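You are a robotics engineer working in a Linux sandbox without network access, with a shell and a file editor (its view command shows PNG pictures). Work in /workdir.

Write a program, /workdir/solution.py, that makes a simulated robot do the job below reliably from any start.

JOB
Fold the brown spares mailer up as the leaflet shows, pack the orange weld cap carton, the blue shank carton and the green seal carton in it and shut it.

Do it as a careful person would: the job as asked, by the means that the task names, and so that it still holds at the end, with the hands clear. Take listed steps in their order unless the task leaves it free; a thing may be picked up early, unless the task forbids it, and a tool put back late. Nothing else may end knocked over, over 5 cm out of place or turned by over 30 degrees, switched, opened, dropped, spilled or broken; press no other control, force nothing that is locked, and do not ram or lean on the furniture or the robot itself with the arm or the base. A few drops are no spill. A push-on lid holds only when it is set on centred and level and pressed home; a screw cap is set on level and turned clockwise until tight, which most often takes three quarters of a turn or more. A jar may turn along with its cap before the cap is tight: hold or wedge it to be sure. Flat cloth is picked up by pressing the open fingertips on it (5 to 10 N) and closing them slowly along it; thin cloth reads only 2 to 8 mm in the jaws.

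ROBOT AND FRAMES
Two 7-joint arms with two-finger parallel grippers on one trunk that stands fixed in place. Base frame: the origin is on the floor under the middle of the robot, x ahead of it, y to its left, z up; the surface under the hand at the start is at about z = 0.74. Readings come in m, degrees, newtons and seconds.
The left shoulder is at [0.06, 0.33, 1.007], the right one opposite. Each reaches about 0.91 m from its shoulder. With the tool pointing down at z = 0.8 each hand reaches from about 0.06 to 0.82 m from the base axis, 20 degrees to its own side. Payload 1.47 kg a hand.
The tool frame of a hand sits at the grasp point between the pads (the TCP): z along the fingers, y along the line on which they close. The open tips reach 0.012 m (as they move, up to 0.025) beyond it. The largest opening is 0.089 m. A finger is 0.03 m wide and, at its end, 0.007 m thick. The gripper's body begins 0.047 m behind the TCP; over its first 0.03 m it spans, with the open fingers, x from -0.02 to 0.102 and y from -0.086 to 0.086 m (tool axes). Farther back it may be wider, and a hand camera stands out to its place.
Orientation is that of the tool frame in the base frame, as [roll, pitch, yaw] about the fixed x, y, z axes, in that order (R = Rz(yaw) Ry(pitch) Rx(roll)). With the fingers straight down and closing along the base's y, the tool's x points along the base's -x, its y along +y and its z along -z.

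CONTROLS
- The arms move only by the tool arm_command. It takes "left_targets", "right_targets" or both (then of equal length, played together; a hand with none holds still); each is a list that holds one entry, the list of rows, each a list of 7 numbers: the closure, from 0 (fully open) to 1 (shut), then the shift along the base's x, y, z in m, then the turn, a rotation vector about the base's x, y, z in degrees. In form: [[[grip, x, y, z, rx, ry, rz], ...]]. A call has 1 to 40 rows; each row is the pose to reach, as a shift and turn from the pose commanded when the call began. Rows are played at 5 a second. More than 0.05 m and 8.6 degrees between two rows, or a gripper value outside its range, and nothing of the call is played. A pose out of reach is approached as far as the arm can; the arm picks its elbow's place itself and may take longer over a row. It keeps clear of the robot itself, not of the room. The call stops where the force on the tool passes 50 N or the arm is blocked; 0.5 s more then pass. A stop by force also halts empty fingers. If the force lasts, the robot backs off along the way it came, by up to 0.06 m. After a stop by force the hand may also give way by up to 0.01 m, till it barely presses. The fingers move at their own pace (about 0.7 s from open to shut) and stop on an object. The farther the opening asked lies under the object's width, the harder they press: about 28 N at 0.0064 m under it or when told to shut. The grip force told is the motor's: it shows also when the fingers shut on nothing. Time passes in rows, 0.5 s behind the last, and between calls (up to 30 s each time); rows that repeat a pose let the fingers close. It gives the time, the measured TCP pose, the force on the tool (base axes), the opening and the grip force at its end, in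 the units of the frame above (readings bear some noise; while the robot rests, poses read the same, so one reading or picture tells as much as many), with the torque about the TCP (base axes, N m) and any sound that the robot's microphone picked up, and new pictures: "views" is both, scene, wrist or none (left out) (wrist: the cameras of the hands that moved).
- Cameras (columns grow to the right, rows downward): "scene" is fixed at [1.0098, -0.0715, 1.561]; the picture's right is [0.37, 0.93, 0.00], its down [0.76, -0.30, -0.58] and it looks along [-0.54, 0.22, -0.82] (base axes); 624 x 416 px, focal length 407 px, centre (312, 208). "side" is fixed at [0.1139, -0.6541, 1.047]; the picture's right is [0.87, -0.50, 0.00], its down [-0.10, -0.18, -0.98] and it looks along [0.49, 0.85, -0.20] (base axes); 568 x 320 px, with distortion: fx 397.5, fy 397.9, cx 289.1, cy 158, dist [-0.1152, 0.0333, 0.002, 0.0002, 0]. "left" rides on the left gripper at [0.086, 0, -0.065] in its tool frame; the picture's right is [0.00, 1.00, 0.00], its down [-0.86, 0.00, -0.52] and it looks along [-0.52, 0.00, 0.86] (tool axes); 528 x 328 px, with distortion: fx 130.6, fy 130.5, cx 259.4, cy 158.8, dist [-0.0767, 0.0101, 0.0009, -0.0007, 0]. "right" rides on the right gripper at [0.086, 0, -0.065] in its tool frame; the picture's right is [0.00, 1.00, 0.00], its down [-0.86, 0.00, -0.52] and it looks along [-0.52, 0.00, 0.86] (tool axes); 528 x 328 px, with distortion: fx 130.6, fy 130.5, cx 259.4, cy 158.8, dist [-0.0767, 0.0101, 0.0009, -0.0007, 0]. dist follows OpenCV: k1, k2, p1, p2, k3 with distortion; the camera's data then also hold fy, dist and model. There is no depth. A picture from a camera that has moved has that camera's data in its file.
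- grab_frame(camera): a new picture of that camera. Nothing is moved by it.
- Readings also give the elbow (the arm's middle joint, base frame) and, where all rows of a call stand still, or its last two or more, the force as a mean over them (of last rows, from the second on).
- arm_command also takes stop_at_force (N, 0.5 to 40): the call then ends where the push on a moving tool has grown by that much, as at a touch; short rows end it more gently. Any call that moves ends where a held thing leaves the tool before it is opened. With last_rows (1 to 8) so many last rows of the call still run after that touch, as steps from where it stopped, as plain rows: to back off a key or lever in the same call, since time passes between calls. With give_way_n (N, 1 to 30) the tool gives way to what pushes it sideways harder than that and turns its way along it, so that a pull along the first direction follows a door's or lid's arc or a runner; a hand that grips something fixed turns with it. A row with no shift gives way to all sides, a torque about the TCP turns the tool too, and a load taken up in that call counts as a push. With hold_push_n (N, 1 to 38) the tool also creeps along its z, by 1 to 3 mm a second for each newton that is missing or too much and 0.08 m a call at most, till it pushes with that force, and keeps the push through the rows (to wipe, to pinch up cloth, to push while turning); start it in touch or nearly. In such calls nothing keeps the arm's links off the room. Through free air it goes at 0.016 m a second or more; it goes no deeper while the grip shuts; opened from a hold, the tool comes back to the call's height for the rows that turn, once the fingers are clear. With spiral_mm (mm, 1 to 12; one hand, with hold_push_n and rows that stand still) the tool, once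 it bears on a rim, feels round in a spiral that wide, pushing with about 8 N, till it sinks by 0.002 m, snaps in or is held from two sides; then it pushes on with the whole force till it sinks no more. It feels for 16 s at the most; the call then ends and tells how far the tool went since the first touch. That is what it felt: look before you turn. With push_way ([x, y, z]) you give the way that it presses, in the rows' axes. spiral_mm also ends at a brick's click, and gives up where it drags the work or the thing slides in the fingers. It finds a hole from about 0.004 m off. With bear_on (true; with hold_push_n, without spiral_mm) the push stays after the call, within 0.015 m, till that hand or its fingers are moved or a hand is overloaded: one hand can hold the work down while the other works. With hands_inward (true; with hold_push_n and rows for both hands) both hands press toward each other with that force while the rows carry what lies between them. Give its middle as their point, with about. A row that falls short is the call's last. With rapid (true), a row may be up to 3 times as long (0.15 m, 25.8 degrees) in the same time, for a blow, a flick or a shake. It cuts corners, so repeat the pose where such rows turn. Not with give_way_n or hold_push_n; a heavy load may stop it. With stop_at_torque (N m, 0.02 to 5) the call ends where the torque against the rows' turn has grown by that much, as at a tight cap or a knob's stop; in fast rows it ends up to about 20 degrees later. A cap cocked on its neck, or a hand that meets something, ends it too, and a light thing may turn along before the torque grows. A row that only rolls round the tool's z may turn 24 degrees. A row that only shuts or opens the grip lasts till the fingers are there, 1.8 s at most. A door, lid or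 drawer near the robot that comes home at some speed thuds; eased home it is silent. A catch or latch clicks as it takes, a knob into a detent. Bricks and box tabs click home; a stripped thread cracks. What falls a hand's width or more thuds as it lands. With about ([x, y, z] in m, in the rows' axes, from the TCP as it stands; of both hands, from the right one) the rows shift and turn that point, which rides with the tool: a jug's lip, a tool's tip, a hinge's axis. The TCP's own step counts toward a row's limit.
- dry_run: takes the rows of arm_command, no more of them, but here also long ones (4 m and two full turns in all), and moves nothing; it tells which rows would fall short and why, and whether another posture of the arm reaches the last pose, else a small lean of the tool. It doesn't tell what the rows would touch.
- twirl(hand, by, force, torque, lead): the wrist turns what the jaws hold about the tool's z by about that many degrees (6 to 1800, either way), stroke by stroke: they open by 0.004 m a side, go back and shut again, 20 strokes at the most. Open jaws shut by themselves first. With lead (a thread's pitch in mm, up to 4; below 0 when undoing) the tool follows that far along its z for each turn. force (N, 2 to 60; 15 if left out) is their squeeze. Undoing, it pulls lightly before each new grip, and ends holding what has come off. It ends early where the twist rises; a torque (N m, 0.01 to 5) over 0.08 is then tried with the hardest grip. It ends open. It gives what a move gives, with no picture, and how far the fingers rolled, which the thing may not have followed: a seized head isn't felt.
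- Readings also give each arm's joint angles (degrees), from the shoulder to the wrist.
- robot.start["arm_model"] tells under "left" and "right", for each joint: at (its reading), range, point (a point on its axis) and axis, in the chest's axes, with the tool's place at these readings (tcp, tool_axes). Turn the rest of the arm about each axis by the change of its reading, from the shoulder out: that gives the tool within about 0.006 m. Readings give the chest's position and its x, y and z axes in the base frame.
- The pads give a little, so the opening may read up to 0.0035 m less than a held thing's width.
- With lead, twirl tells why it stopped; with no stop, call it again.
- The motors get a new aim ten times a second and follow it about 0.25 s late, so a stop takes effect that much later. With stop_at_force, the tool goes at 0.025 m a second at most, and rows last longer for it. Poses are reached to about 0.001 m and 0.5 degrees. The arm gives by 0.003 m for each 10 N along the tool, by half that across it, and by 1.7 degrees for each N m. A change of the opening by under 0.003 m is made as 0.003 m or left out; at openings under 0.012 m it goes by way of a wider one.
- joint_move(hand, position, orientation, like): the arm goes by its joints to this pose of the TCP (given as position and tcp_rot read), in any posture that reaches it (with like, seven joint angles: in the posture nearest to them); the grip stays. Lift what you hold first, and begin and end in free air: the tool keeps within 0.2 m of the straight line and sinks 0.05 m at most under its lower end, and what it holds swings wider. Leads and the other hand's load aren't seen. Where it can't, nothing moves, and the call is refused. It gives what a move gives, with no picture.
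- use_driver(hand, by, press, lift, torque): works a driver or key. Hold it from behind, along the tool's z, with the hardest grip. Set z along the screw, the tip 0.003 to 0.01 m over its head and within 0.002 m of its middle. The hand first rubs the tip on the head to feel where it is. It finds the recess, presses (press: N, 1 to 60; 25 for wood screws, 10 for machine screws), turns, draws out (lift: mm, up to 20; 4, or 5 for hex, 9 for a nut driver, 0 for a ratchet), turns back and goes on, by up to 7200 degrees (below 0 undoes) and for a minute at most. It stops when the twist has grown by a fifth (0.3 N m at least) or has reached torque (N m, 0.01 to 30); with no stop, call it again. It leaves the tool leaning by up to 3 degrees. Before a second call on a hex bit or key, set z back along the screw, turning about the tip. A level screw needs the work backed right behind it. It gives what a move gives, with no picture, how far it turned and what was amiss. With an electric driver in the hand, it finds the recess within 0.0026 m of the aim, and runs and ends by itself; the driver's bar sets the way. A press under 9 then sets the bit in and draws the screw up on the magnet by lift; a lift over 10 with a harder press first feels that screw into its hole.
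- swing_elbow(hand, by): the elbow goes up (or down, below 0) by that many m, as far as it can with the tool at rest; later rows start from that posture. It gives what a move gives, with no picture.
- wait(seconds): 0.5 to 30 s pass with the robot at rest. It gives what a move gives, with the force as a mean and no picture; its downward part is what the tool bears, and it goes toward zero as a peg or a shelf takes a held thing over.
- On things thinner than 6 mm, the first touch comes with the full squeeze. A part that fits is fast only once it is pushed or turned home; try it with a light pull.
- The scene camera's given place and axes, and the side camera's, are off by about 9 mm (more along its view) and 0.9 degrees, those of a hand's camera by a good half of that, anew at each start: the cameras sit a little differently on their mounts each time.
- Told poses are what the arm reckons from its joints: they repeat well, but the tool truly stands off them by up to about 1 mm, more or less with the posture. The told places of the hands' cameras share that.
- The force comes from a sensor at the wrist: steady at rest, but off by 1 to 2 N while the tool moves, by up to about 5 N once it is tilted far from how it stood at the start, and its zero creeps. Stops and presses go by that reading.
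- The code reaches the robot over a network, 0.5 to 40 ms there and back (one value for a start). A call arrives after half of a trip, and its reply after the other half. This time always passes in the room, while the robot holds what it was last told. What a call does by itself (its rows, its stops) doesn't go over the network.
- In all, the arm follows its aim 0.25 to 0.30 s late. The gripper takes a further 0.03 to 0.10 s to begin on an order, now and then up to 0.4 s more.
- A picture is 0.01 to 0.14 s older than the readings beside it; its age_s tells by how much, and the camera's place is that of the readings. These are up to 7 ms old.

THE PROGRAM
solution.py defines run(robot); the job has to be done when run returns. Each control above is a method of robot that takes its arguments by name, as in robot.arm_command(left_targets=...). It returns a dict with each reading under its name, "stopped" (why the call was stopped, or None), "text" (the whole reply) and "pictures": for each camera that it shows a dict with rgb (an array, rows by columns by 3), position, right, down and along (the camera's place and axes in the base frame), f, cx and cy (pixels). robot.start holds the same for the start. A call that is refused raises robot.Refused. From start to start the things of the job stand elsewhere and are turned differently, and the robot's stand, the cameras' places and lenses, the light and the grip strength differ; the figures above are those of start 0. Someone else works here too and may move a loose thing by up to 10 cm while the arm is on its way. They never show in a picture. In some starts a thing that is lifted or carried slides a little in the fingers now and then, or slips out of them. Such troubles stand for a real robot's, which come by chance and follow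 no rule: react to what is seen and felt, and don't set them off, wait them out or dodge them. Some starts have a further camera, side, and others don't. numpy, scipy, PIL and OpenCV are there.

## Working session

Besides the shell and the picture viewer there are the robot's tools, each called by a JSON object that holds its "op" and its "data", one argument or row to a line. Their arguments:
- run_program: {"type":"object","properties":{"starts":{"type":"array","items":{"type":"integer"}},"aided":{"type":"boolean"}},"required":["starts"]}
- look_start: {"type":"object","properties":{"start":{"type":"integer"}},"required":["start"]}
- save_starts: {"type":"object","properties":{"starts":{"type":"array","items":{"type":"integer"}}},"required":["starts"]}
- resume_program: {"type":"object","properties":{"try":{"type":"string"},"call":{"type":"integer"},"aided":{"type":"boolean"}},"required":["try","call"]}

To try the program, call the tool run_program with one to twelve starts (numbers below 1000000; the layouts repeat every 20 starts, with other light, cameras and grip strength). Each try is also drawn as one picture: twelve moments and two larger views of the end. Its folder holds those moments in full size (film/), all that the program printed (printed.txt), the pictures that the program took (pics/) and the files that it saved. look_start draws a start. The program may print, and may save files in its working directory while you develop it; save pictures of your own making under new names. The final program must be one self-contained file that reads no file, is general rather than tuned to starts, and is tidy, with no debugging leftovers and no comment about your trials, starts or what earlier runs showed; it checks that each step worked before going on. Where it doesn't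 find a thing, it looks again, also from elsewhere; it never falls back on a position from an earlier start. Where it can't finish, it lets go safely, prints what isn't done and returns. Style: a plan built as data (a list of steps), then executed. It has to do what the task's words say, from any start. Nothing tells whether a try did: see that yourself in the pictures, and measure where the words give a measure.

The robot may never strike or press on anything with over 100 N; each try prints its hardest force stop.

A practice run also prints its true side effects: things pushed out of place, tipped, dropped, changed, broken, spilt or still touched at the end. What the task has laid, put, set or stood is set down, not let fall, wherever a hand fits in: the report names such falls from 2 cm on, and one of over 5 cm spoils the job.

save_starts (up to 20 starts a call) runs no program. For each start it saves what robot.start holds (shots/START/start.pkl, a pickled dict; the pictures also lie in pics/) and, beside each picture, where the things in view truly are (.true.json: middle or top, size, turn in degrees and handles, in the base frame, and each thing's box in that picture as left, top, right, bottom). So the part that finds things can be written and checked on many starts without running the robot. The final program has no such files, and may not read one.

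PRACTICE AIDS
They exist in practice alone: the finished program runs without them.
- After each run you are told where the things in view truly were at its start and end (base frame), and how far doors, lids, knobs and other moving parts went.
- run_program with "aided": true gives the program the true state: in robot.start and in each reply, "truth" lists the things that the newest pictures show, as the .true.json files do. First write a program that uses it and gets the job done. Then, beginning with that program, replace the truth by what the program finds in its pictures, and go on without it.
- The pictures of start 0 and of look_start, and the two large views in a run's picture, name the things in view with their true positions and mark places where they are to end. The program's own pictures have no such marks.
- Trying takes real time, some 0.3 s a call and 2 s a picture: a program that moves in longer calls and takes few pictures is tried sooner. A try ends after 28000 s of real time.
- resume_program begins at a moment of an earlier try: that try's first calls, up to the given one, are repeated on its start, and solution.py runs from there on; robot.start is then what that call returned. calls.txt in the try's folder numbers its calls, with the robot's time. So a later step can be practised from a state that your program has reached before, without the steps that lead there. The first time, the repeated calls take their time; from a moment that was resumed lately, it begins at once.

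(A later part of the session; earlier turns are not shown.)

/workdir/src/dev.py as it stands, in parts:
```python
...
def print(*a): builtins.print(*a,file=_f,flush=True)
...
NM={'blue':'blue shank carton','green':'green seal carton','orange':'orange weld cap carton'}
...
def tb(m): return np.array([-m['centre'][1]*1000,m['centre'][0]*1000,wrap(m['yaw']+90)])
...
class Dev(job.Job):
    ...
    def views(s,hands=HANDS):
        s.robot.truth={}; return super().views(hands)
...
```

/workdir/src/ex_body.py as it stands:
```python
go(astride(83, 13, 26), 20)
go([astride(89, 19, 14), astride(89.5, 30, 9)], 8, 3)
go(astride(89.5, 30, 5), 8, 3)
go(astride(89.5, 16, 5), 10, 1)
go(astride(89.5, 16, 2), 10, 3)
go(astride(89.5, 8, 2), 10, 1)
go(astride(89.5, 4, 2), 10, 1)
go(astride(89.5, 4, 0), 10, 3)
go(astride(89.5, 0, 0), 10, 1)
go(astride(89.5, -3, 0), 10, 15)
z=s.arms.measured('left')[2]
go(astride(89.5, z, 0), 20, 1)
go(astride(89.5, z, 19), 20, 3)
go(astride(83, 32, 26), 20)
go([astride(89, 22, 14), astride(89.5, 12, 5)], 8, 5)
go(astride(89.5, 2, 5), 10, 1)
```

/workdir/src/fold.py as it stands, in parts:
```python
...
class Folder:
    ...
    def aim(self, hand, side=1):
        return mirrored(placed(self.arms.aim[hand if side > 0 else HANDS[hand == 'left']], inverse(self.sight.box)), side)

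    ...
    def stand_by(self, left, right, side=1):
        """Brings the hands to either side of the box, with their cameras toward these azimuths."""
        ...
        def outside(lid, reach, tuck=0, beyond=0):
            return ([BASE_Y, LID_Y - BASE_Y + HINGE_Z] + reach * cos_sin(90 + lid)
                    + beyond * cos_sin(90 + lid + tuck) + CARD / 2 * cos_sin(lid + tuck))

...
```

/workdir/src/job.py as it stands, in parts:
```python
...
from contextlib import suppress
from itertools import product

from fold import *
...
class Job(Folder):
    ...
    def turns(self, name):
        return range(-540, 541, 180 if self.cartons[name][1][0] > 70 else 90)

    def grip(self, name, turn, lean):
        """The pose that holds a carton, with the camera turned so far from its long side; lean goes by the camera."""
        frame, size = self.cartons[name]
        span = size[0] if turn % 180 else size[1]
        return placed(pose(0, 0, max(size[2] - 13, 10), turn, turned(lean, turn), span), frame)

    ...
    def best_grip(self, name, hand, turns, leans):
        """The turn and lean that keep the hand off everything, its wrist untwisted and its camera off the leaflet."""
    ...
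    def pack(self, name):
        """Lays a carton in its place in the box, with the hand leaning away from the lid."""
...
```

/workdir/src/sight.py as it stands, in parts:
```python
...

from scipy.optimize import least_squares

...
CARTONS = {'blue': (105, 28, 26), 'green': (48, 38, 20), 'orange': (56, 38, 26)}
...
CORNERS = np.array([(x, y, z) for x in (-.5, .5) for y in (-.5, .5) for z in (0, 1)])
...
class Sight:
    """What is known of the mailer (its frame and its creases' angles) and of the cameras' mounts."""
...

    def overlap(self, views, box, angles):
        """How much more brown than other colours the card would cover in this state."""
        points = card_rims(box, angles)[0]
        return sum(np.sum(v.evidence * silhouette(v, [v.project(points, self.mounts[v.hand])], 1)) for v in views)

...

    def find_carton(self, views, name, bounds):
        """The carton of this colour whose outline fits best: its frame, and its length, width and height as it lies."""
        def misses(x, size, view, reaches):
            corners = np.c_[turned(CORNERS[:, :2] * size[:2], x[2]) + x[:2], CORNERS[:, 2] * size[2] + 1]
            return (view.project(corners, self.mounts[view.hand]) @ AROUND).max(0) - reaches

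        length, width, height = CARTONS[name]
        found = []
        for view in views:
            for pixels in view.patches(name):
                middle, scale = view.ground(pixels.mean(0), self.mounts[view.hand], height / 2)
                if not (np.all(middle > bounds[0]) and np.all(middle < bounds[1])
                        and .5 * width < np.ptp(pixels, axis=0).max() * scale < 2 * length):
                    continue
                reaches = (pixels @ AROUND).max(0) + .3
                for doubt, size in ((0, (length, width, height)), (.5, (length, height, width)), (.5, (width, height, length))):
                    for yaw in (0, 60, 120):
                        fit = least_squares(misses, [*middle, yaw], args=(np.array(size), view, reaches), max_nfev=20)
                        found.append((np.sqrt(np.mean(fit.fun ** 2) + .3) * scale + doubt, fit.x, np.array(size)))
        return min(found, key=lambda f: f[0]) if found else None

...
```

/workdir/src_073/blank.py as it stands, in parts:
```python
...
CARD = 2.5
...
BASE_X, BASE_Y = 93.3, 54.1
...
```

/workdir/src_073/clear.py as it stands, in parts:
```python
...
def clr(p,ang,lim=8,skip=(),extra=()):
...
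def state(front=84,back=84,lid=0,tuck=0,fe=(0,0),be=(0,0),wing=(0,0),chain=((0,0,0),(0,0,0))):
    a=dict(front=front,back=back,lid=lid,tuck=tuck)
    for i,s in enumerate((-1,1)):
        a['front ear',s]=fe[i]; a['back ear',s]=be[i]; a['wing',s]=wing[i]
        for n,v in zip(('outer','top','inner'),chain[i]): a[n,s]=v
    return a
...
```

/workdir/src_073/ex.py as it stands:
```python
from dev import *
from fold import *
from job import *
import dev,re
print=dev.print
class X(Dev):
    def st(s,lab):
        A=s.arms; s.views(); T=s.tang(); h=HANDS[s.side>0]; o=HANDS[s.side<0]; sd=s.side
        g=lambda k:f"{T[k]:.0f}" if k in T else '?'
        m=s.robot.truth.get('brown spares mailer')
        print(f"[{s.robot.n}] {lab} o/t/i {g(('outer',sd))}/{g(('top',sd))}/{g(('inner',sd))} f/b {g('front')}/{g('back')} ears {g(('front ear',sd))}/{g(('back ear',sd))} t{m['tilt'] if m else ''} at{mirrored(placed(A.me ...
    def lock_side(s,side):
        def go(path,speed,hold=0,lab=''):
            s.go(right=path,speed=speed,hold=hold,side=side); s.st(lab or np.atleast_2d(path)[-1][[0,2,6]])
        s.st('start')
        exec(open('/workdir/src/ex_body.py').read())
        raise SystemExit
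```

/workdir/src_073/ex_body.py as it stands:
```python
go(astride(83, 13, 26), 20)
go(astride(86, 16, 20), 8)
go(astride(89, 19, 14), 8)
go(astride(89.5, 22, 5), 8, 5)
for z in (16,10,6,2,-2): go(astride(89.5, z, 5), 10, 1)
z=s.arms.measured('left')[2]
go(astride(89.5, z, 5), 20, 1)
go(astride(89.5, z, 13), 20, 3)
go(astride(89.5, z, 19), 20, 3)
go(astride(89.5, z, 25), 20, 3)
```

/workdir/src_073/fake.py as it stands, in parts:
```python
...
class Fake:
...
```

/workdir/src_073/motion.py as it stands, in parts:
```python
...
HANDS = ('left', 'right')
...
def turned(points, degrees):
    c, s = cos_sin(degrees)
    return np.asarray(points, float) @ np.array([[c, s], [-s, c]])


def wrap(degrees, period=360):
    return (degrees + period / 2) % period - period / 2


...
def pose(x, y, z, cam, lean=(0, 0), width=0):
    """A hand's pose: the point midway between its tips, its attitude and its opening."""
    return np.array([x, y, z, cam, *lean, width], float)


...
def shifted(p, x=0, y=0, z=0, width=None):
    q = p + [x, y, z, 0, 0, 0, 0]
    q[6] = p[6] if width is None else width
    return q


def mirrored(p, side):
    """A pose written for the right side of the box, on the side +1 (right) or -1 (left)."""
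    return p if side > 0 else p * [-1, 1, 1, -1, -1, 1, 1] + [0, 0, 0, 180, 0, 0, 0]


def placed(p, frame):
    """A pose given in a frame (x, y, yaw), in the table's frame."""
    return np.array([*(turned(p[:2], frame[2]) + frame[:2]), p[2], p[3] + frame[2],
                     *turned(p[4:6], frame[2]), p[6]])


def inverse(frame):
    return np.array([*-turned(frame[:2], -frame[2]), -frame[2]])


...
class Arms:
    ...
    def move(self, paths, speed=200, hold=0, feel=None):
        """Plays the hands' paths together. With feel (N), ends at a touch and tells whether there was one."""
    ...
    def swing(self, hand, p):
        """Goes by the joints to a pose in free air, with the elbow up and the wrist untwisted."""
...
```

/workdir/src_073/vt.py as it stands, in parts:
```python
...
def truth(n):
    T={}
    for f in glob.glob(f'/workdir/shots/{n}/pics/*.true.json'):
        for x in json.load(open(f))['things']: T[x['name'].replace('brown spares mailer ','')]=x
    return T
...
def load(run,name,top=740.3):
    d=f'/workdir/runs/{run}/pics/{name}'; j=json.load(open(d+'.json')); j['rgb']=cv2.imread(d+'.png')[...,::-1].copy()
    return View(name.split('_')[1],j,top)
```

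```bash
cd /workdir; ./L 1 | sed -E 's/\| l e.*w([0-9.\/]+) r e.*F\[[^]]*\]/ w\1/; s/\| l e.*r e.*w([0-9.\/]+)/ w\1/'
```

```text
#### 080_start13

==10 pack @293
[300] gripped d[0.6 -0.3 -0.] t0 back=90  w28.2/5.9  drop blue 20 (array([17., -16., 16., -0.]), 0)  T: the blue carton slipped out of the hand [316] q=0.80 [-21 416 -4]  T: a finger met something at the blue carton [331] q=0.80 [-36 412 2]
[342] gripped d[1.4 2.1 0.2] t0 front=90 back=90  w28.2/6.4
[347] put d[1.4 2.1 0.2] t0 front=90 back=90  w28.2/6.4
[357] gripped d[1.4 2.1 0.2] t0 front=90 back=90  w28.2/5.9
[362] put d[1.4 2.1 0.2] t0 front=90 back=90  w28.2/6.4 [369] q=0.79 [-36 412 2]
==11 pack @369
[376] gripped d[1.1 0.6 -0.4] t0 front=90 back=90  w47.7/5.2  drop green 70 (array([-21., 27., 13., -0.]), 180)  T: the green carton slipped out of the hand [394] q=0.78 [-36 412 2] [399] green [-58 445 183] err[0.2 7.5 0.5]
[403] gripped d[1. 0.9 -0.4] t0 back=90 front=90  w47.7/5.6
[408] put d[1. 0.9 -0.4] t0 front=90 back=90  w47.7/6.1 [411] green [-251 387 183] err[-1. 7.1 -1.5]
[418] gripped d[1. 0.9 -0.4] t0 front=90 back=90  w47.7/6.3
[424] put d[139. -58.1 60.6] t0 back=91 front=90  w47.7/6.1 [427] green [-2 439 2] err[-1.1 -3.4 0.4] [432] q=0.79 [106 352 62] front=80/90 [435] q=0.77 [106 352 62]
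==12 pack @435
[444] gripped d[0.1 0.1 -0.1] t0 back=91 front=90 | l e[1. 1.1 -0.4] F[0.1 0.5 0.2] w56.0/5.7 q3=49 r e[0.4 0.5 0.1] F[0.5 0.4 -0.4]  drop orange 75 (array([-74., 27., 13., 3.]), 0)  T: the orange carton slipped out of the hand [460] q=0.80 [216 349 120] lq3=73 [463] q=0.73 [216 349 120] lq3=84
 ! 466 left hand out of reach, approached as far as the arm can: row 16 (row 16: the arm would meet the other arm; short by 0.025 m and 0.0 degrees)
 ! 466 right hand out of reach, approached as far as the arm can: row 16 (row 16: the arm would meet the other arm; short by 0.01 m and 0.0 degrees)  T: a pose is out of reach
 ! 468 left hand out of reach, approached as far as the arm can: row 4 (row 4: the arm would meet the other arm; short by 0.015 m and 0.0 degrees) [471] q=0.78 [211 342 129] lw=9/1
 ! 472 left hand out of reach, approached as far as the arm can: row 9 (row 9: the arm would meet the other arm; short by 0.024 m and 1.0 degrees)  T: a pose is out of reach [477] q=0.85 [250 347 146] [480] q=0.52 [250 346 146] lid=18/2 [489] q=0.61 [250 347 146] lid=26/2 rw=-21/0 lw=30/1 rq3=-53
 stop 490 stopped in row 8 (left hand): the force on the tool passed i [-2.1 -1.6 1.5] [4. 2.2 -0.5]
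 T: stopped in row 8 (left hand): the force on the tool passed its limit a
[495] q=0.55 [289 348 116] back=82/90 lid=51/2 rw=-29/1 lw=62/1 rq3=-66 [498] q=0.39 [289 348 116] back=116/90 lid=35/2 rq3=-67 [507] q=0.51 [288 347 116] back=111/90 lid=32/2 rq3=-68
[510] q=0.07 [309 353 164] err[20.3 5.4 48.2] back=98/90 lid=26/2 lw=30/1 rq3=-68  T: the mailer is not to be seen FAILED pack the orange carton
```

```bash
cd /workdir; sed -n '405,426p' runs/080_start13/calls.txt | cut -c1-200; cat > src/t2.py <<'E'
from fake import *
import clear
from clear import clr,state
ang=state(90,90,1,0,(90,90),(90,90),(0,0),((90,90,90),(90,90,90)))
class K(J):
    def carry(s,name,hand,path):
        P=np.vstack([s.arms.aim[hand],*path]); Q=np.vstack([np.linspace(a,b,6)[1:] for a,b in zip(P,P[1:])])
        for q in Q:
            l=placed(q,inverse(s.sight.box)); c=clr(l,ang,12)
            if c: print('  ',l,c)
        s.arms.move({hand:path})
f=Fake(); j=K(f); j.edge=287; j.sight.box=np.array([-36,412,2.]); j.sight.angles=ang
for h,sd in zip(HANDS,(-1,1)): j.arms.swing(h,mirrored(pose(270,400,260,0),sd))
j.cartons={'blue':(np.array([-36,397.,2]),np.array((105,28,26))),'green':(np.array([-251,380.,183]),np.array((48,38,20))),'orange':(np.array([-365,359.,73]),np.array((56,38,26)))}
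j.pack('green')
E
cd src; sed -i 's/^if sys.argv\[1:2\]==\[.place.\]:/if __name__=="__main__" and sys.argv[1:2]==["place"]:/' fake.py; python3 t2.py
```

```text
405 819.5 s arm_command
406 820.3 s arm_command
407 822.6 s arm_command
408 822.6 s grab_frame
409 824.0 s arm_command
410 825.6 s arm_command
411 825.6 s grab_frame
412 833.9 s arm_command
413 838.1 s arm_command
414 838.1 s grab_frame
415 839.6 s arm_command
416 841.1 s arm_command
417 842.5 s arm_command
418 842.5 s grab_frame
419 843.5 s arm_command
420 852.9 s arm_command
421 853.7 s arm_command
422 855.5 s arm_command
423 857.6 s arm_command
424 857.7 s grab_frame
425 859.1 s arm_command
426 860.7 s arm_command
   [-216.   -24.5   43.6   54.6    7.8   12.    45. ] cam/wing-:8
   [-216.   -24.5   42.4   36.4   11.9    8.    45. ] cam/wing-:-1
   [-120.    25.    70.5  -90.     0.   -20.    45. ] body/tuck:9 tip/outer-:12 tip/top-:12
   [-89.   25.   70.5 -90.    0.  -20.   45. ] body/tuck:9
   [-58.   25.   70.5 -90.    0.  -20.   45. ] body/tuck:9 tip/top-:12 tip/inner-:12
   [-27.   25.   70.5 -90.    0.  -20.   45. ] body/tuck:9
   [  4.   25.   70.5 -90.    0.  -20.   45. ] body/tuck:9
   [ 35.   25.   70.5 -90.    0.  -20.   45. ] body/tuck:9
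   [ 35.   25.   64.9 -90.    0.  -20.   45. ] body/tuck:9
   [ 35.   25.   59.3 -90.    0.  -20.   45. ] body/tuck:9
   [ 35.   25.   53.7 -90.    0.  -20.   45. ] body/tuck:10
   [ 35.   25.   48.1 -90.    0.  -20.   45. ] body/lid:12 body/tuck:10
   [ 35.   25.   42.5 -90.    0.  -20.   45. ] body/lid:10 body/tuck:10
```

```bash
cd /workdir; cat src/ctest.py src/vt.py; ls runs/080_start13/pics | tr '\n' ' ' | cut -c1-1500
```

```text
from vt import *
import sys
NM={'blue':'blue shank carton','green':'green seal carton','orange':'orange weld cap carton'}
for name in sys.argv[1:]:
  R=[]
  for d in sorted(glob.glob('/workdir/runs/06[28]*')):
    for f in sorted(glob.glob(d+'/look*.pkl')):
        V,S,T=pickle.load(open(f,'rb')); t=T.get(NM[name])
        if not t or not V: continue
        b=tbox(t); inside=np.hypot(*(b-S.box)[:2])<80
        for v in V:
            w=View.__new__(View); w.__dict__.update(v.__dict__); 
            raw=np.clip(v.rgb*180-3,0,255); w.__init__(v.hand,dict(position=TO_BASE@(v.place+[0,0,740])/1000,right=TO_BASE@v.axes[:,0],down=TO_BASE@v.axes[:,1],along=TO_BASE@v.axes[:,2],f=v.focal[0],fy=v.focal[1],cx=v.centre[0],cy=v.centre[1],dist=v.distortion,rgb=raw),740)
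            r=S.find_carton([w],name,(b[:2]-125,b[:2]+125))
            if r: R.append((inside,r[0],np.hypot(*(r[1]-b)[:2]),abs(wrap(r[1][2]-b[2],180))))
  R=np.array(R)
  for ins in (0,1):
    A=R[(R[:,0]==ins)]; ok=A[A[:,1]<=9]
    if len(ok): print(name,ins,len(A),len(ok),'pos',np.percentile(ok[:,2],[50,90,100]),'yaw',np.percentile(ok[:,3],[50,90,100]))
V,S,T=pickle.load(open('/workdir/runs/062_start1/look65.pkl','rb'))
print(S.find_carton([load('062_start1','087_left')],'orange',(np.array([-411,600]),np.array([-160,850]))))
"""offline vision helpers"""
import pickle,json,glob,time
from sight import *
np.set_printoptions(precision=1,suppress=True,linewidth=200)
def truth(n):
    T={}
    for f in glob.glob(f'/workdir/shots/{n}/pics/*.true.json'):
        for x in json.load(open(f))['things']: T[x['name'].replace('brown spares mailer ','')]=x
    return T
def tbox(m): return np.array([-m['centre'][1]*1000,m['centre'][0]*1000,wrap(m['yaw']+90)])
def overlay(v,S,z=2,crop=True):
    im=cv2.resize(np.uint8(np.clip(v.rgb[...,::-1]*190,0,255)),None,fx=z,fy=z,interpolation=cv2.INTER_CUBIC)
    px=v.project(card_rims(S.box,S.angles)[0],S.mounts[v.hand])
    for p in px: cv2.circle(im,tuple(np.int32((p+.5)*z-.5+.5).tolist()),0,(255,0,0))
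    for p in outline_matches(v,S.mounts[v.hand],S.box,S.angles,2)[3]: cv2.circle(im,tuple(np.int32((p+.5)*z).tolist()),0,(0,0,255))
    return im
if __name__=='__main__':
    ims=[]
    for n in range(20):
        st=pickle.load(open(f'/workdir/shots/{n}/start.pkl','rb')); T=truth(n)
        V=[View(h,st['pictures'][h],740) for h in HANDS]; S=Sight(); t=time.time()
        S.search(V,312,180); b=S.box-tbox(T['brown spares mailer']); t1=time.time()-t
        q=S.fit(V,calibrate=True,reaches=(8,8,5,3,2,2))
        print(n,b,S.box-tbox(T['brown spares mailer']),f'q={q:.2f} n={len(S.miss)} mean={S.miss.mean():.2f} sd={S.miss.std():.2f}',S.mounts['left'],S.mounts['right'],f'{t1:.1f} {time.time()-t:.1f}s',T['brown spares mailer']['size'])
        if n in (3,18): ims+= [np.hstack([overlay(v,S) for v in V])]
    cv2.imwrite('/workdir/v/m.png',np.vstack(ims))
def load(run,name,top=740.3):
    d=f'/workdir/runs/{run}/pics/{name}'; j=json.load(open(d+'.json')); j['rgb']=cv2.imread(d+'.png')[...,::-1].copy()
    return View(name.split('_')[1],j,top)
340_right.json 340_right.png 343_right.json 343_right.png 347_right.json 347_right.png 352_left.json 352_left.png 353_right.json 353_right.png 357_right.json 357_right.png 362_left.json 362_left.png 363_right.json 363_right.png 367_right.json 367_right.png 368_right.json 368_right.png 370_right.json 370_right.png 371_right.json 371_right.png 378_left.json 378_left.png 379_right.json 379_right.png 383_right.json 383_right.png 384_right.json 384_right.png 386_right.json 386_right.png 387_right.json 387_right.png 391_right.json 391_right.png 396_right.json 396_right.png 399_right.json 399_right.png 402_right.json 402_right.png 406_right.json 406_right.png 412_right.json 412_right.png 415_right.json 415_right.png 418_left.json 418_left.png 419_right.json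 419_right.png 422_left.json 422_left.png 426_left.json 426_left.png 432_left.json 432_left.png 433_right.json 433_right.png 438_left.json 438_left.png 444_left.json 444_left.png 445_right.json 445_right.png 449_left.json 449_left.png 450_left.json 450_left.png 454_left.json 454_left.png 460_left.json 460_left.png 463_left.json 463_left.png 466_left.json 466_left.png 470_left.json 470_left.png 476_left.json 476_left.png 479_right.json 479_right.png 484_left.json 484_left.png 485_right.json 485_right.png 487_left.json 487_left.png 488_right.json 488_right.png 491_left.json 491_left.png 493_left.json 493_left.png 497_left.json 497_left.png 503_left.json 503_left.png 504_right.json 504_right.png 508_left.json 508_left.png 513_left.js
```

```bash
cd /workdir; cat >> src/ex.py <<'E'
class Shoot(Dev):
    def carry_out(s,step):
        out=[]; s.views()
        for name in CARTONS:
            for hand in HANDS:
                s.stand_by(180,0); s.views(); t=s.robot.truth.get(NM[name])
                if t: s.cartons[name]=(tb(t),np.array(CARTONS[name]))
                way=s.best_grip(name,hand,s.turns(name),list(product((0,20,35),(0,9,-9)))); g=s.grip(name,*way); print(name,hand,way,g)
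                free=[s.sight.box[0]+(250 if hand=='right' else -250),g[1],120]; now=s.arms.aim[hand]
                over=shifted(g,z=65,width=g[6]+12)
                s.arms.move({hand:[np.r_[free,now[3:]],np.r_[free,over[3:]]]})
                for d in ((0,0,0),(8,-12,0),(0,0,35)):
                    s.arms.move({hand:[shifted(over,*d)]}); v=s.views([hand]); out.append((name,v,s.cartons[name][0]))
                s.arms.move({hand:[np.r_[free,over[3:]]]})
        pickle.dump((s.sight,out),open('shoot.pkl','wb')); raise SystemExit
E
sed 's/ex.Drop/ex.Shoot/' Y > Z; chmod +x Z; grep "^==13" runs/073_start{8,2,5}/log.txt; ./Z "resume=('073_start8',13)"
```

```text
runs/073_start8/log.txt:==13 fold_tuck @348
runs/073_start2/log.txt:==13 fold_tuck @273
runs/073_start5/log.txt:==13 fold_tuck @296
```

```bash
cd /workdir; ./Z "resume=('073_start2',13)"
```

```text
(no output)
```

{"op": "resume_program", "data": {
  "try": "073_start2",
  "call": 273,
  "aided": true
}}

```text
start 2: the program ran to its end; ended at 702 s after 68 calls; force stops 0; side effects: none; picture: runs/081_start2/film.png
truly, at the start (base frame, m): brown spares mailer middle [0.447, -0.069, 0.741], turned 12.0 degrees; orange weld cap carton middle [0.437, 0.29, 0.753], turned 15.0 degrees; brown spares mailer inside top [0.446, -0.065, 0.743], turned 12.0 degrees; blue shank carton middle [0.358, -0.292, 0.753], turned -35.0 degrees; green seal carton middle [0.378, 0.389, 0.75], turned -87.0 degrees; brown spares mailer tuck flap middle [0.4, 0.158, 0.741], turned to -0.0 degrees (shut 90.0, open 0.0); brown spares mailer right lid wing middle [0.513, 0.107, 0.741], turned to 0.0 degrees (shut 90.0, open 0.0); brown spares mailer lid middle [0.415, 0.086, 0.741], turned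 to -0.0 degrees (shut 90.0, open 0.0); brown spares mailer left outer wall middle [0.33, -0.093, 0.741], turned to -0.0 degrees (shut 90.0, open 0.0); brown spares mailer left front ear middle [0.352, -0.168, 0.741], turned to -0.0 degrees (shut 90.0, open 0.0); brown spares mailer left wall top middle [0.302, -0.099, 0.741], turned to 0.0 degrees (shut 90.0, open 0.0); brown spares mailer left lid wing middle [0.316, 0.066, 0.741], turned to 0.0 degrees (shut 90.0, open 0.0); brown spares mailer front wall middle [0.463, -0.146, 0.741], turned to 0.0 degrees (shut 90.0, open 0.0); brown spares mailer left inner wall middle [0.275, -0.105, 0.741], turned to 0.0 degrees (shut 90.0, open 0.0); brown spares mailer left back ear middle [0.32, -0.015, 0.741], turned to 0.0 degrees (shut 90.0, open 0.0); brown spares mailer right back ear middle [0.542, 0.031, 0.741], turned to 0.0 degrees (shut 90.0, open 0.0)
truly, at the end (base frame, m): brown spares mailer middle [0.404, 0.015, 0.741], turned -92.0 degrees; orange weld cap carton middle [0.428, 0.046, 0.756], turned 86.0 degrees; brown spares mailer inside top [0.408, 0.015, 0.743], turned -92.0 degrees; blue shank carton middle [0.39, 0.016, 0.756], turned -93.0 degrees; green seal carton middle [0.426, -0.023, 0.753], turned 88.0 degrees; brown spares mailer right lid wing middle [0.455, -0.088, 0.846], turned to 0.0 degrees (shut 90.0, open 0.0); brown spares mailer left lid wing middle [0.463, 0.113, 0.846], turned to 0.2 degrees (shut 90.0, open 0.0); brown spares mailer right wall top middle [0.4, -0.075, 0.792], turned to 92.6 degrees (shut 90.0, open 0.0); brown spares mailer left wall top middle [0.408, 0.105, 0.793], turned to 88.7 degrees (shut 90.0, open 0.0); brown spares mailer right outer wall middle [0.4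, -0.079, 0.767], turned to 89.4 degrees (shut 90.0, open 0.0); brown spares mailer right back ear middle [0.431, -0.076, 0.766], turned to 89.5 degrees (shut 90.0, open 0.0); brown spares mailer left outer wall middle [0.408, 0.108, 0.767], turned to 89.4 degrees (shut 90.0, open 0.0); brown spares mailer right inner wall middle [0.401, -0.071, 0.767], turned to 86.6 degrees (shut 90.0, open 0.0); brown spares mailer left front ear middle [0.377, 0.106, 0.766], turned to 89.4 degrees (shut 90.0, open 0.0); brown spares mailer left inner wall middle [0.407, 0.101, 0.768], turned to 90.5 degrees (shut 90.0, open 0.0); brown spares mailer right front ear middle [0.37, -0.074, 0.766], turned to 89.5 degrees (shut 90.0, open 0.0)
truly, parts that move: brown spares mailer tuck flap turns from 90 (shut) to 0 (open) degrees: -0 at the start, -0 to 1.2 on the way, 1.1 at the end; brown spares mailer right lid wing turns from 90 (shut) to 0 (open) degrees: 0 at the start, 0 to 0 on the way, 0 at the end; brown spares mailer lid turns from 90 (shut) to 0 (open) degrees: -0 at the start, -0 to 1.5 on the way, 0.2 at the end; brown spares mailer left outer wall turns from 90 (shut) to 0 (open) degrees: -0 at the start, -0 to 90.5 on the way, 89.4 at the end; brown spares mailer left front ear turns from 90 (shut) to 0 (open) degrees: -0 at the start, -52.9 to 146.5 on the way, 89.4 at the end; brown spares mailer left wall top turns from 90 (shut) to 0 (open) degrees: 0 at the start, -0.2 to 90.7 on the way, 88.7 at the end; brown spares mailer left lid wing turns from 90 (shut) to 0 (open) degrees: 0 at the start, 0 to 0.3 on the way, 0.2 at the end; brown spares mailer front wall turns from 90 (shut) to 0 (open) degrees: 0 at the start, 0 to 153 on the way, 89.3 at the end
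```

```bash
cd /workdir; ./L 1
```

```text
#### 081_start2

==13 fold_tuck @273 blue left (0, (0, 0)) [-21. 388. 13. -1. 0. 0. 28.] blue right (180, (0, 9)) [-16. 390. 13. 177. -0.5 -9. 28.] green left (-270, (20, 0)) [23. 426. 10. -92. -0.7 -20. 48.] green right (90, (20, 0)) [23. 426. 10. 268. -0.7 -20. 48.] orange left (-270, (20, 0)) [-46. 428. 13. -94. -1.4 -20. 56.] orange right (90, (20, 0)) [-46. 428. 13. 266. -1.4 -20. 56.]
```

```bash
cd /workdir/src; python3 - <<'E'
p='sight.py'; s=open(p).read()
s=s.replace('''    def find_carton(self, views, name, bounds):
        """The carton of this colour whose outline fits best: its frame, and its length, width and height as it lies."""
        def misses(x, size, view, reaches):
            corners = np.c_[turned(CORNERS[:, :2] * size[:2], x[2]) + x[:2], CORNERS[:, 2] * size[2] + 1]
''','''    def find_carton(self, views, name, bounds):
        """The carton of this colour whose outline fits best: its frame, and its length, width and height as it lies.

        Of one in the box, the foot may be hidden."""
        def misses(x, size, hidden, view, reaches):
            corners = np.c_[turned(CORNERS[:, :2] * size[:2], x[2]) + x[:2], np.maximum(CORNERS[:, 2], hidden) * size[2] + floor]
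''')
s=s.replace('''                for doubt, size in ((0, (length, width, height)), (.5, (length, height, width)), (.5, (width, height, length))):
                    for yaw in (0, 60, 120):
                        fit = least_squares(misses, [*middle, yaw], args=(np.array(size), view, reaches), max_nfev=20)
                        found.append((np.sqrt(np.mean(fit.fun ** 2) + .3) * scale + doubt, fit.x, np.array(size)))
''','''                inside = self.holds(middle, 15)
                floor = CARD if inside else 1
                for (doubt, size), hidden, yaw in product(lyings, (0, .5, 1) if inside else (0,), (0, 60, 120)):
                    fit = least_squares(misses, [*middle, yaw], args=(size, hidden, view, reaches), max_nfev=20)
                    found.append((np.sqrt(np.mean(fit.fun ** 2) + .3) * scale + doubt, fit.x, size))
''')
s=s.replace('''        length, width, height = CARTONS[name]
        found = []
''','''        length, width, height = CARTONS[name]
        lyings = list(zip((0, .5, .5), np.array([(length, width, height), (length, height, width), (width, height, length)])))
        found = []
''')
s=s.replace('''    def overlap(self, views, box, angles):''','''    def holds(self, point, margin):
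        """Whether the box is folded up and this point lies within it, or no more than margin outside."""
        inward = np.abs(turned(point[:2] - self.box[:2], -self.box[2])) < [BASE_X + margin, BASE_Y + margin]
        return bool(self.angles.get('back', 0) > 60 and inward.all())

    def overlap(self, views, box, angles):''')
s=s.replace("from scipy.optimize import least_squares","from itertools import product\nfrom scipy.optimize import least_squares")
open(p,'w').write(s)
E
cat > t3.py <<'E'
from vt import *
S,out=pickle.load(open('/workdir/runs/081_start2/shoot.pkl','rb'))
ims=[]
for i,(name,v,t) in enumerate(out):
    t0=time.time(); r=S.find_carton(v,name,(t[:2]-125,t[:2]+125)); dt=time.time()-t0
    h=Sight.holds; Sight.holds=lambda *a:False; r0=S.find_carton(v,name,(t[:2]-125,t[:2]+125)); Sight.holds=h
    f=lambda r: (round(r[0],1),np.r_[(r[1]-t)[:2],wrap(r[1][2]-t[2],180)],r[2]) if r else None
    print(name,v[0].hand,*f(r),'|',*f(r0),f'{dt:.1f}s')
    if i%3==0: ims.append(cv2.resize(np.uint8(np.clip(v[0].rgb[60:260,150:370,::-1]*190,0,255)),None,fx=1.8,fy=1.8))
cv2.imwrite('/workdir/v/m.png',np.vstack([np.hstack(ims[::2]),np.hstack(ims[1::2])]))
E
python3 t3.py
```

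```text
blue left 0.9 [ 2.6  2.4 -1.3] [105  28  26] | 0.9 [ 2.1  2.4 -1.4] [105  28  26] 0.2s
blue left 1.0 [ 4.5  3.  -1.4] [105  28  26] | 1.0 [ 2.2  3.5 -1.1] [105  28  26] 0.1s
blue left 1.1 [ 3.1  3.  -1.2] [105  28  26] | 1.1 [ 2.7  3.  -1.2] [105  28  26] 0.2s
blue right 0.9 [0.9 0.9 0.5] [105  28  26] | 0.9 [3.  1.2 0.2] [105  28  26] 0.2s
blue right 1.0 [1.4 0.8 0.5] [105  28  26] | 1.1 [ 3.   1.6 -0.1] [105  28  26] 0.2s
blue right 1.0 [0.4 0.7 0.4] [105  28  26] | 1.1 [ 2.   1.  -0.1] [105  28  26] 0.3s
green left 1.4 [ 0.9 -0.1 -4.2] [48 38 20] | 3.0 [ 1.2 10.8 -3.1] [48 38 20] 0.2s
green left 1.8 [ 1.   3.5 -8.7] [48 38 20] | 2.8 [  0.6  10.2 -13. ] [48 38 20] 0.3s
green left 1.7 [ 1.3  2.4 -6.7] [48 38 20] | 2.3 [ 1.4  6.8 -5.2] [48 38 20] 0.2s
green right 1.7 [ 1.2  3.7 -5.5] [48 38 20] | 2.7 [ 1.6 10.  -5.1] [48 38 20] 0.2s
green right 1.3 [ 1.  -0.7 -4.5] [48 38 20] | 3.2 [ 0.6 12.1 -7.2] [48 38 20] 0.2s
green right 1.4 [ 0.3  2.9 -4.8] [48 38 20] | 2.2 [ 0.5  7.4 -4.4] [48 38 20] 0.1s
orange left 1.9 [-0.9 -5.7  3.2] [56 26 38] | 3.2 [ 0.  11.9  2.4] [56 38 26] 0.1s
orange left 2.2 [-0.7  5.9  3. ] [56 38 26] | 3.6 [-0.9 14.4  0.4] [56 38 26] 0.2s
orange left 2.1 [ 0.1 -3.7  2.6] [56 26 38] | 3.1 [ 0.7 10.4  0.5] [56 38 26] 0.2s
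orange right 1.8 [-0.6  3.6  4. ] [56 38 26] | 3.1 [-0.1 10.8  3.5] [56 38 26] 0.1s
orange right 2.1 [-1.1  5.   2.4] [56 38 26] | 3.6 [-1.2 13.5 -0.3] [56 38 26] 0.2s
orange right 1.8 [-0.3  2.8  3.2] [56 38 26] | 2.8 [0.1 8.2 2.6] [56 38 26] 0.1s
```

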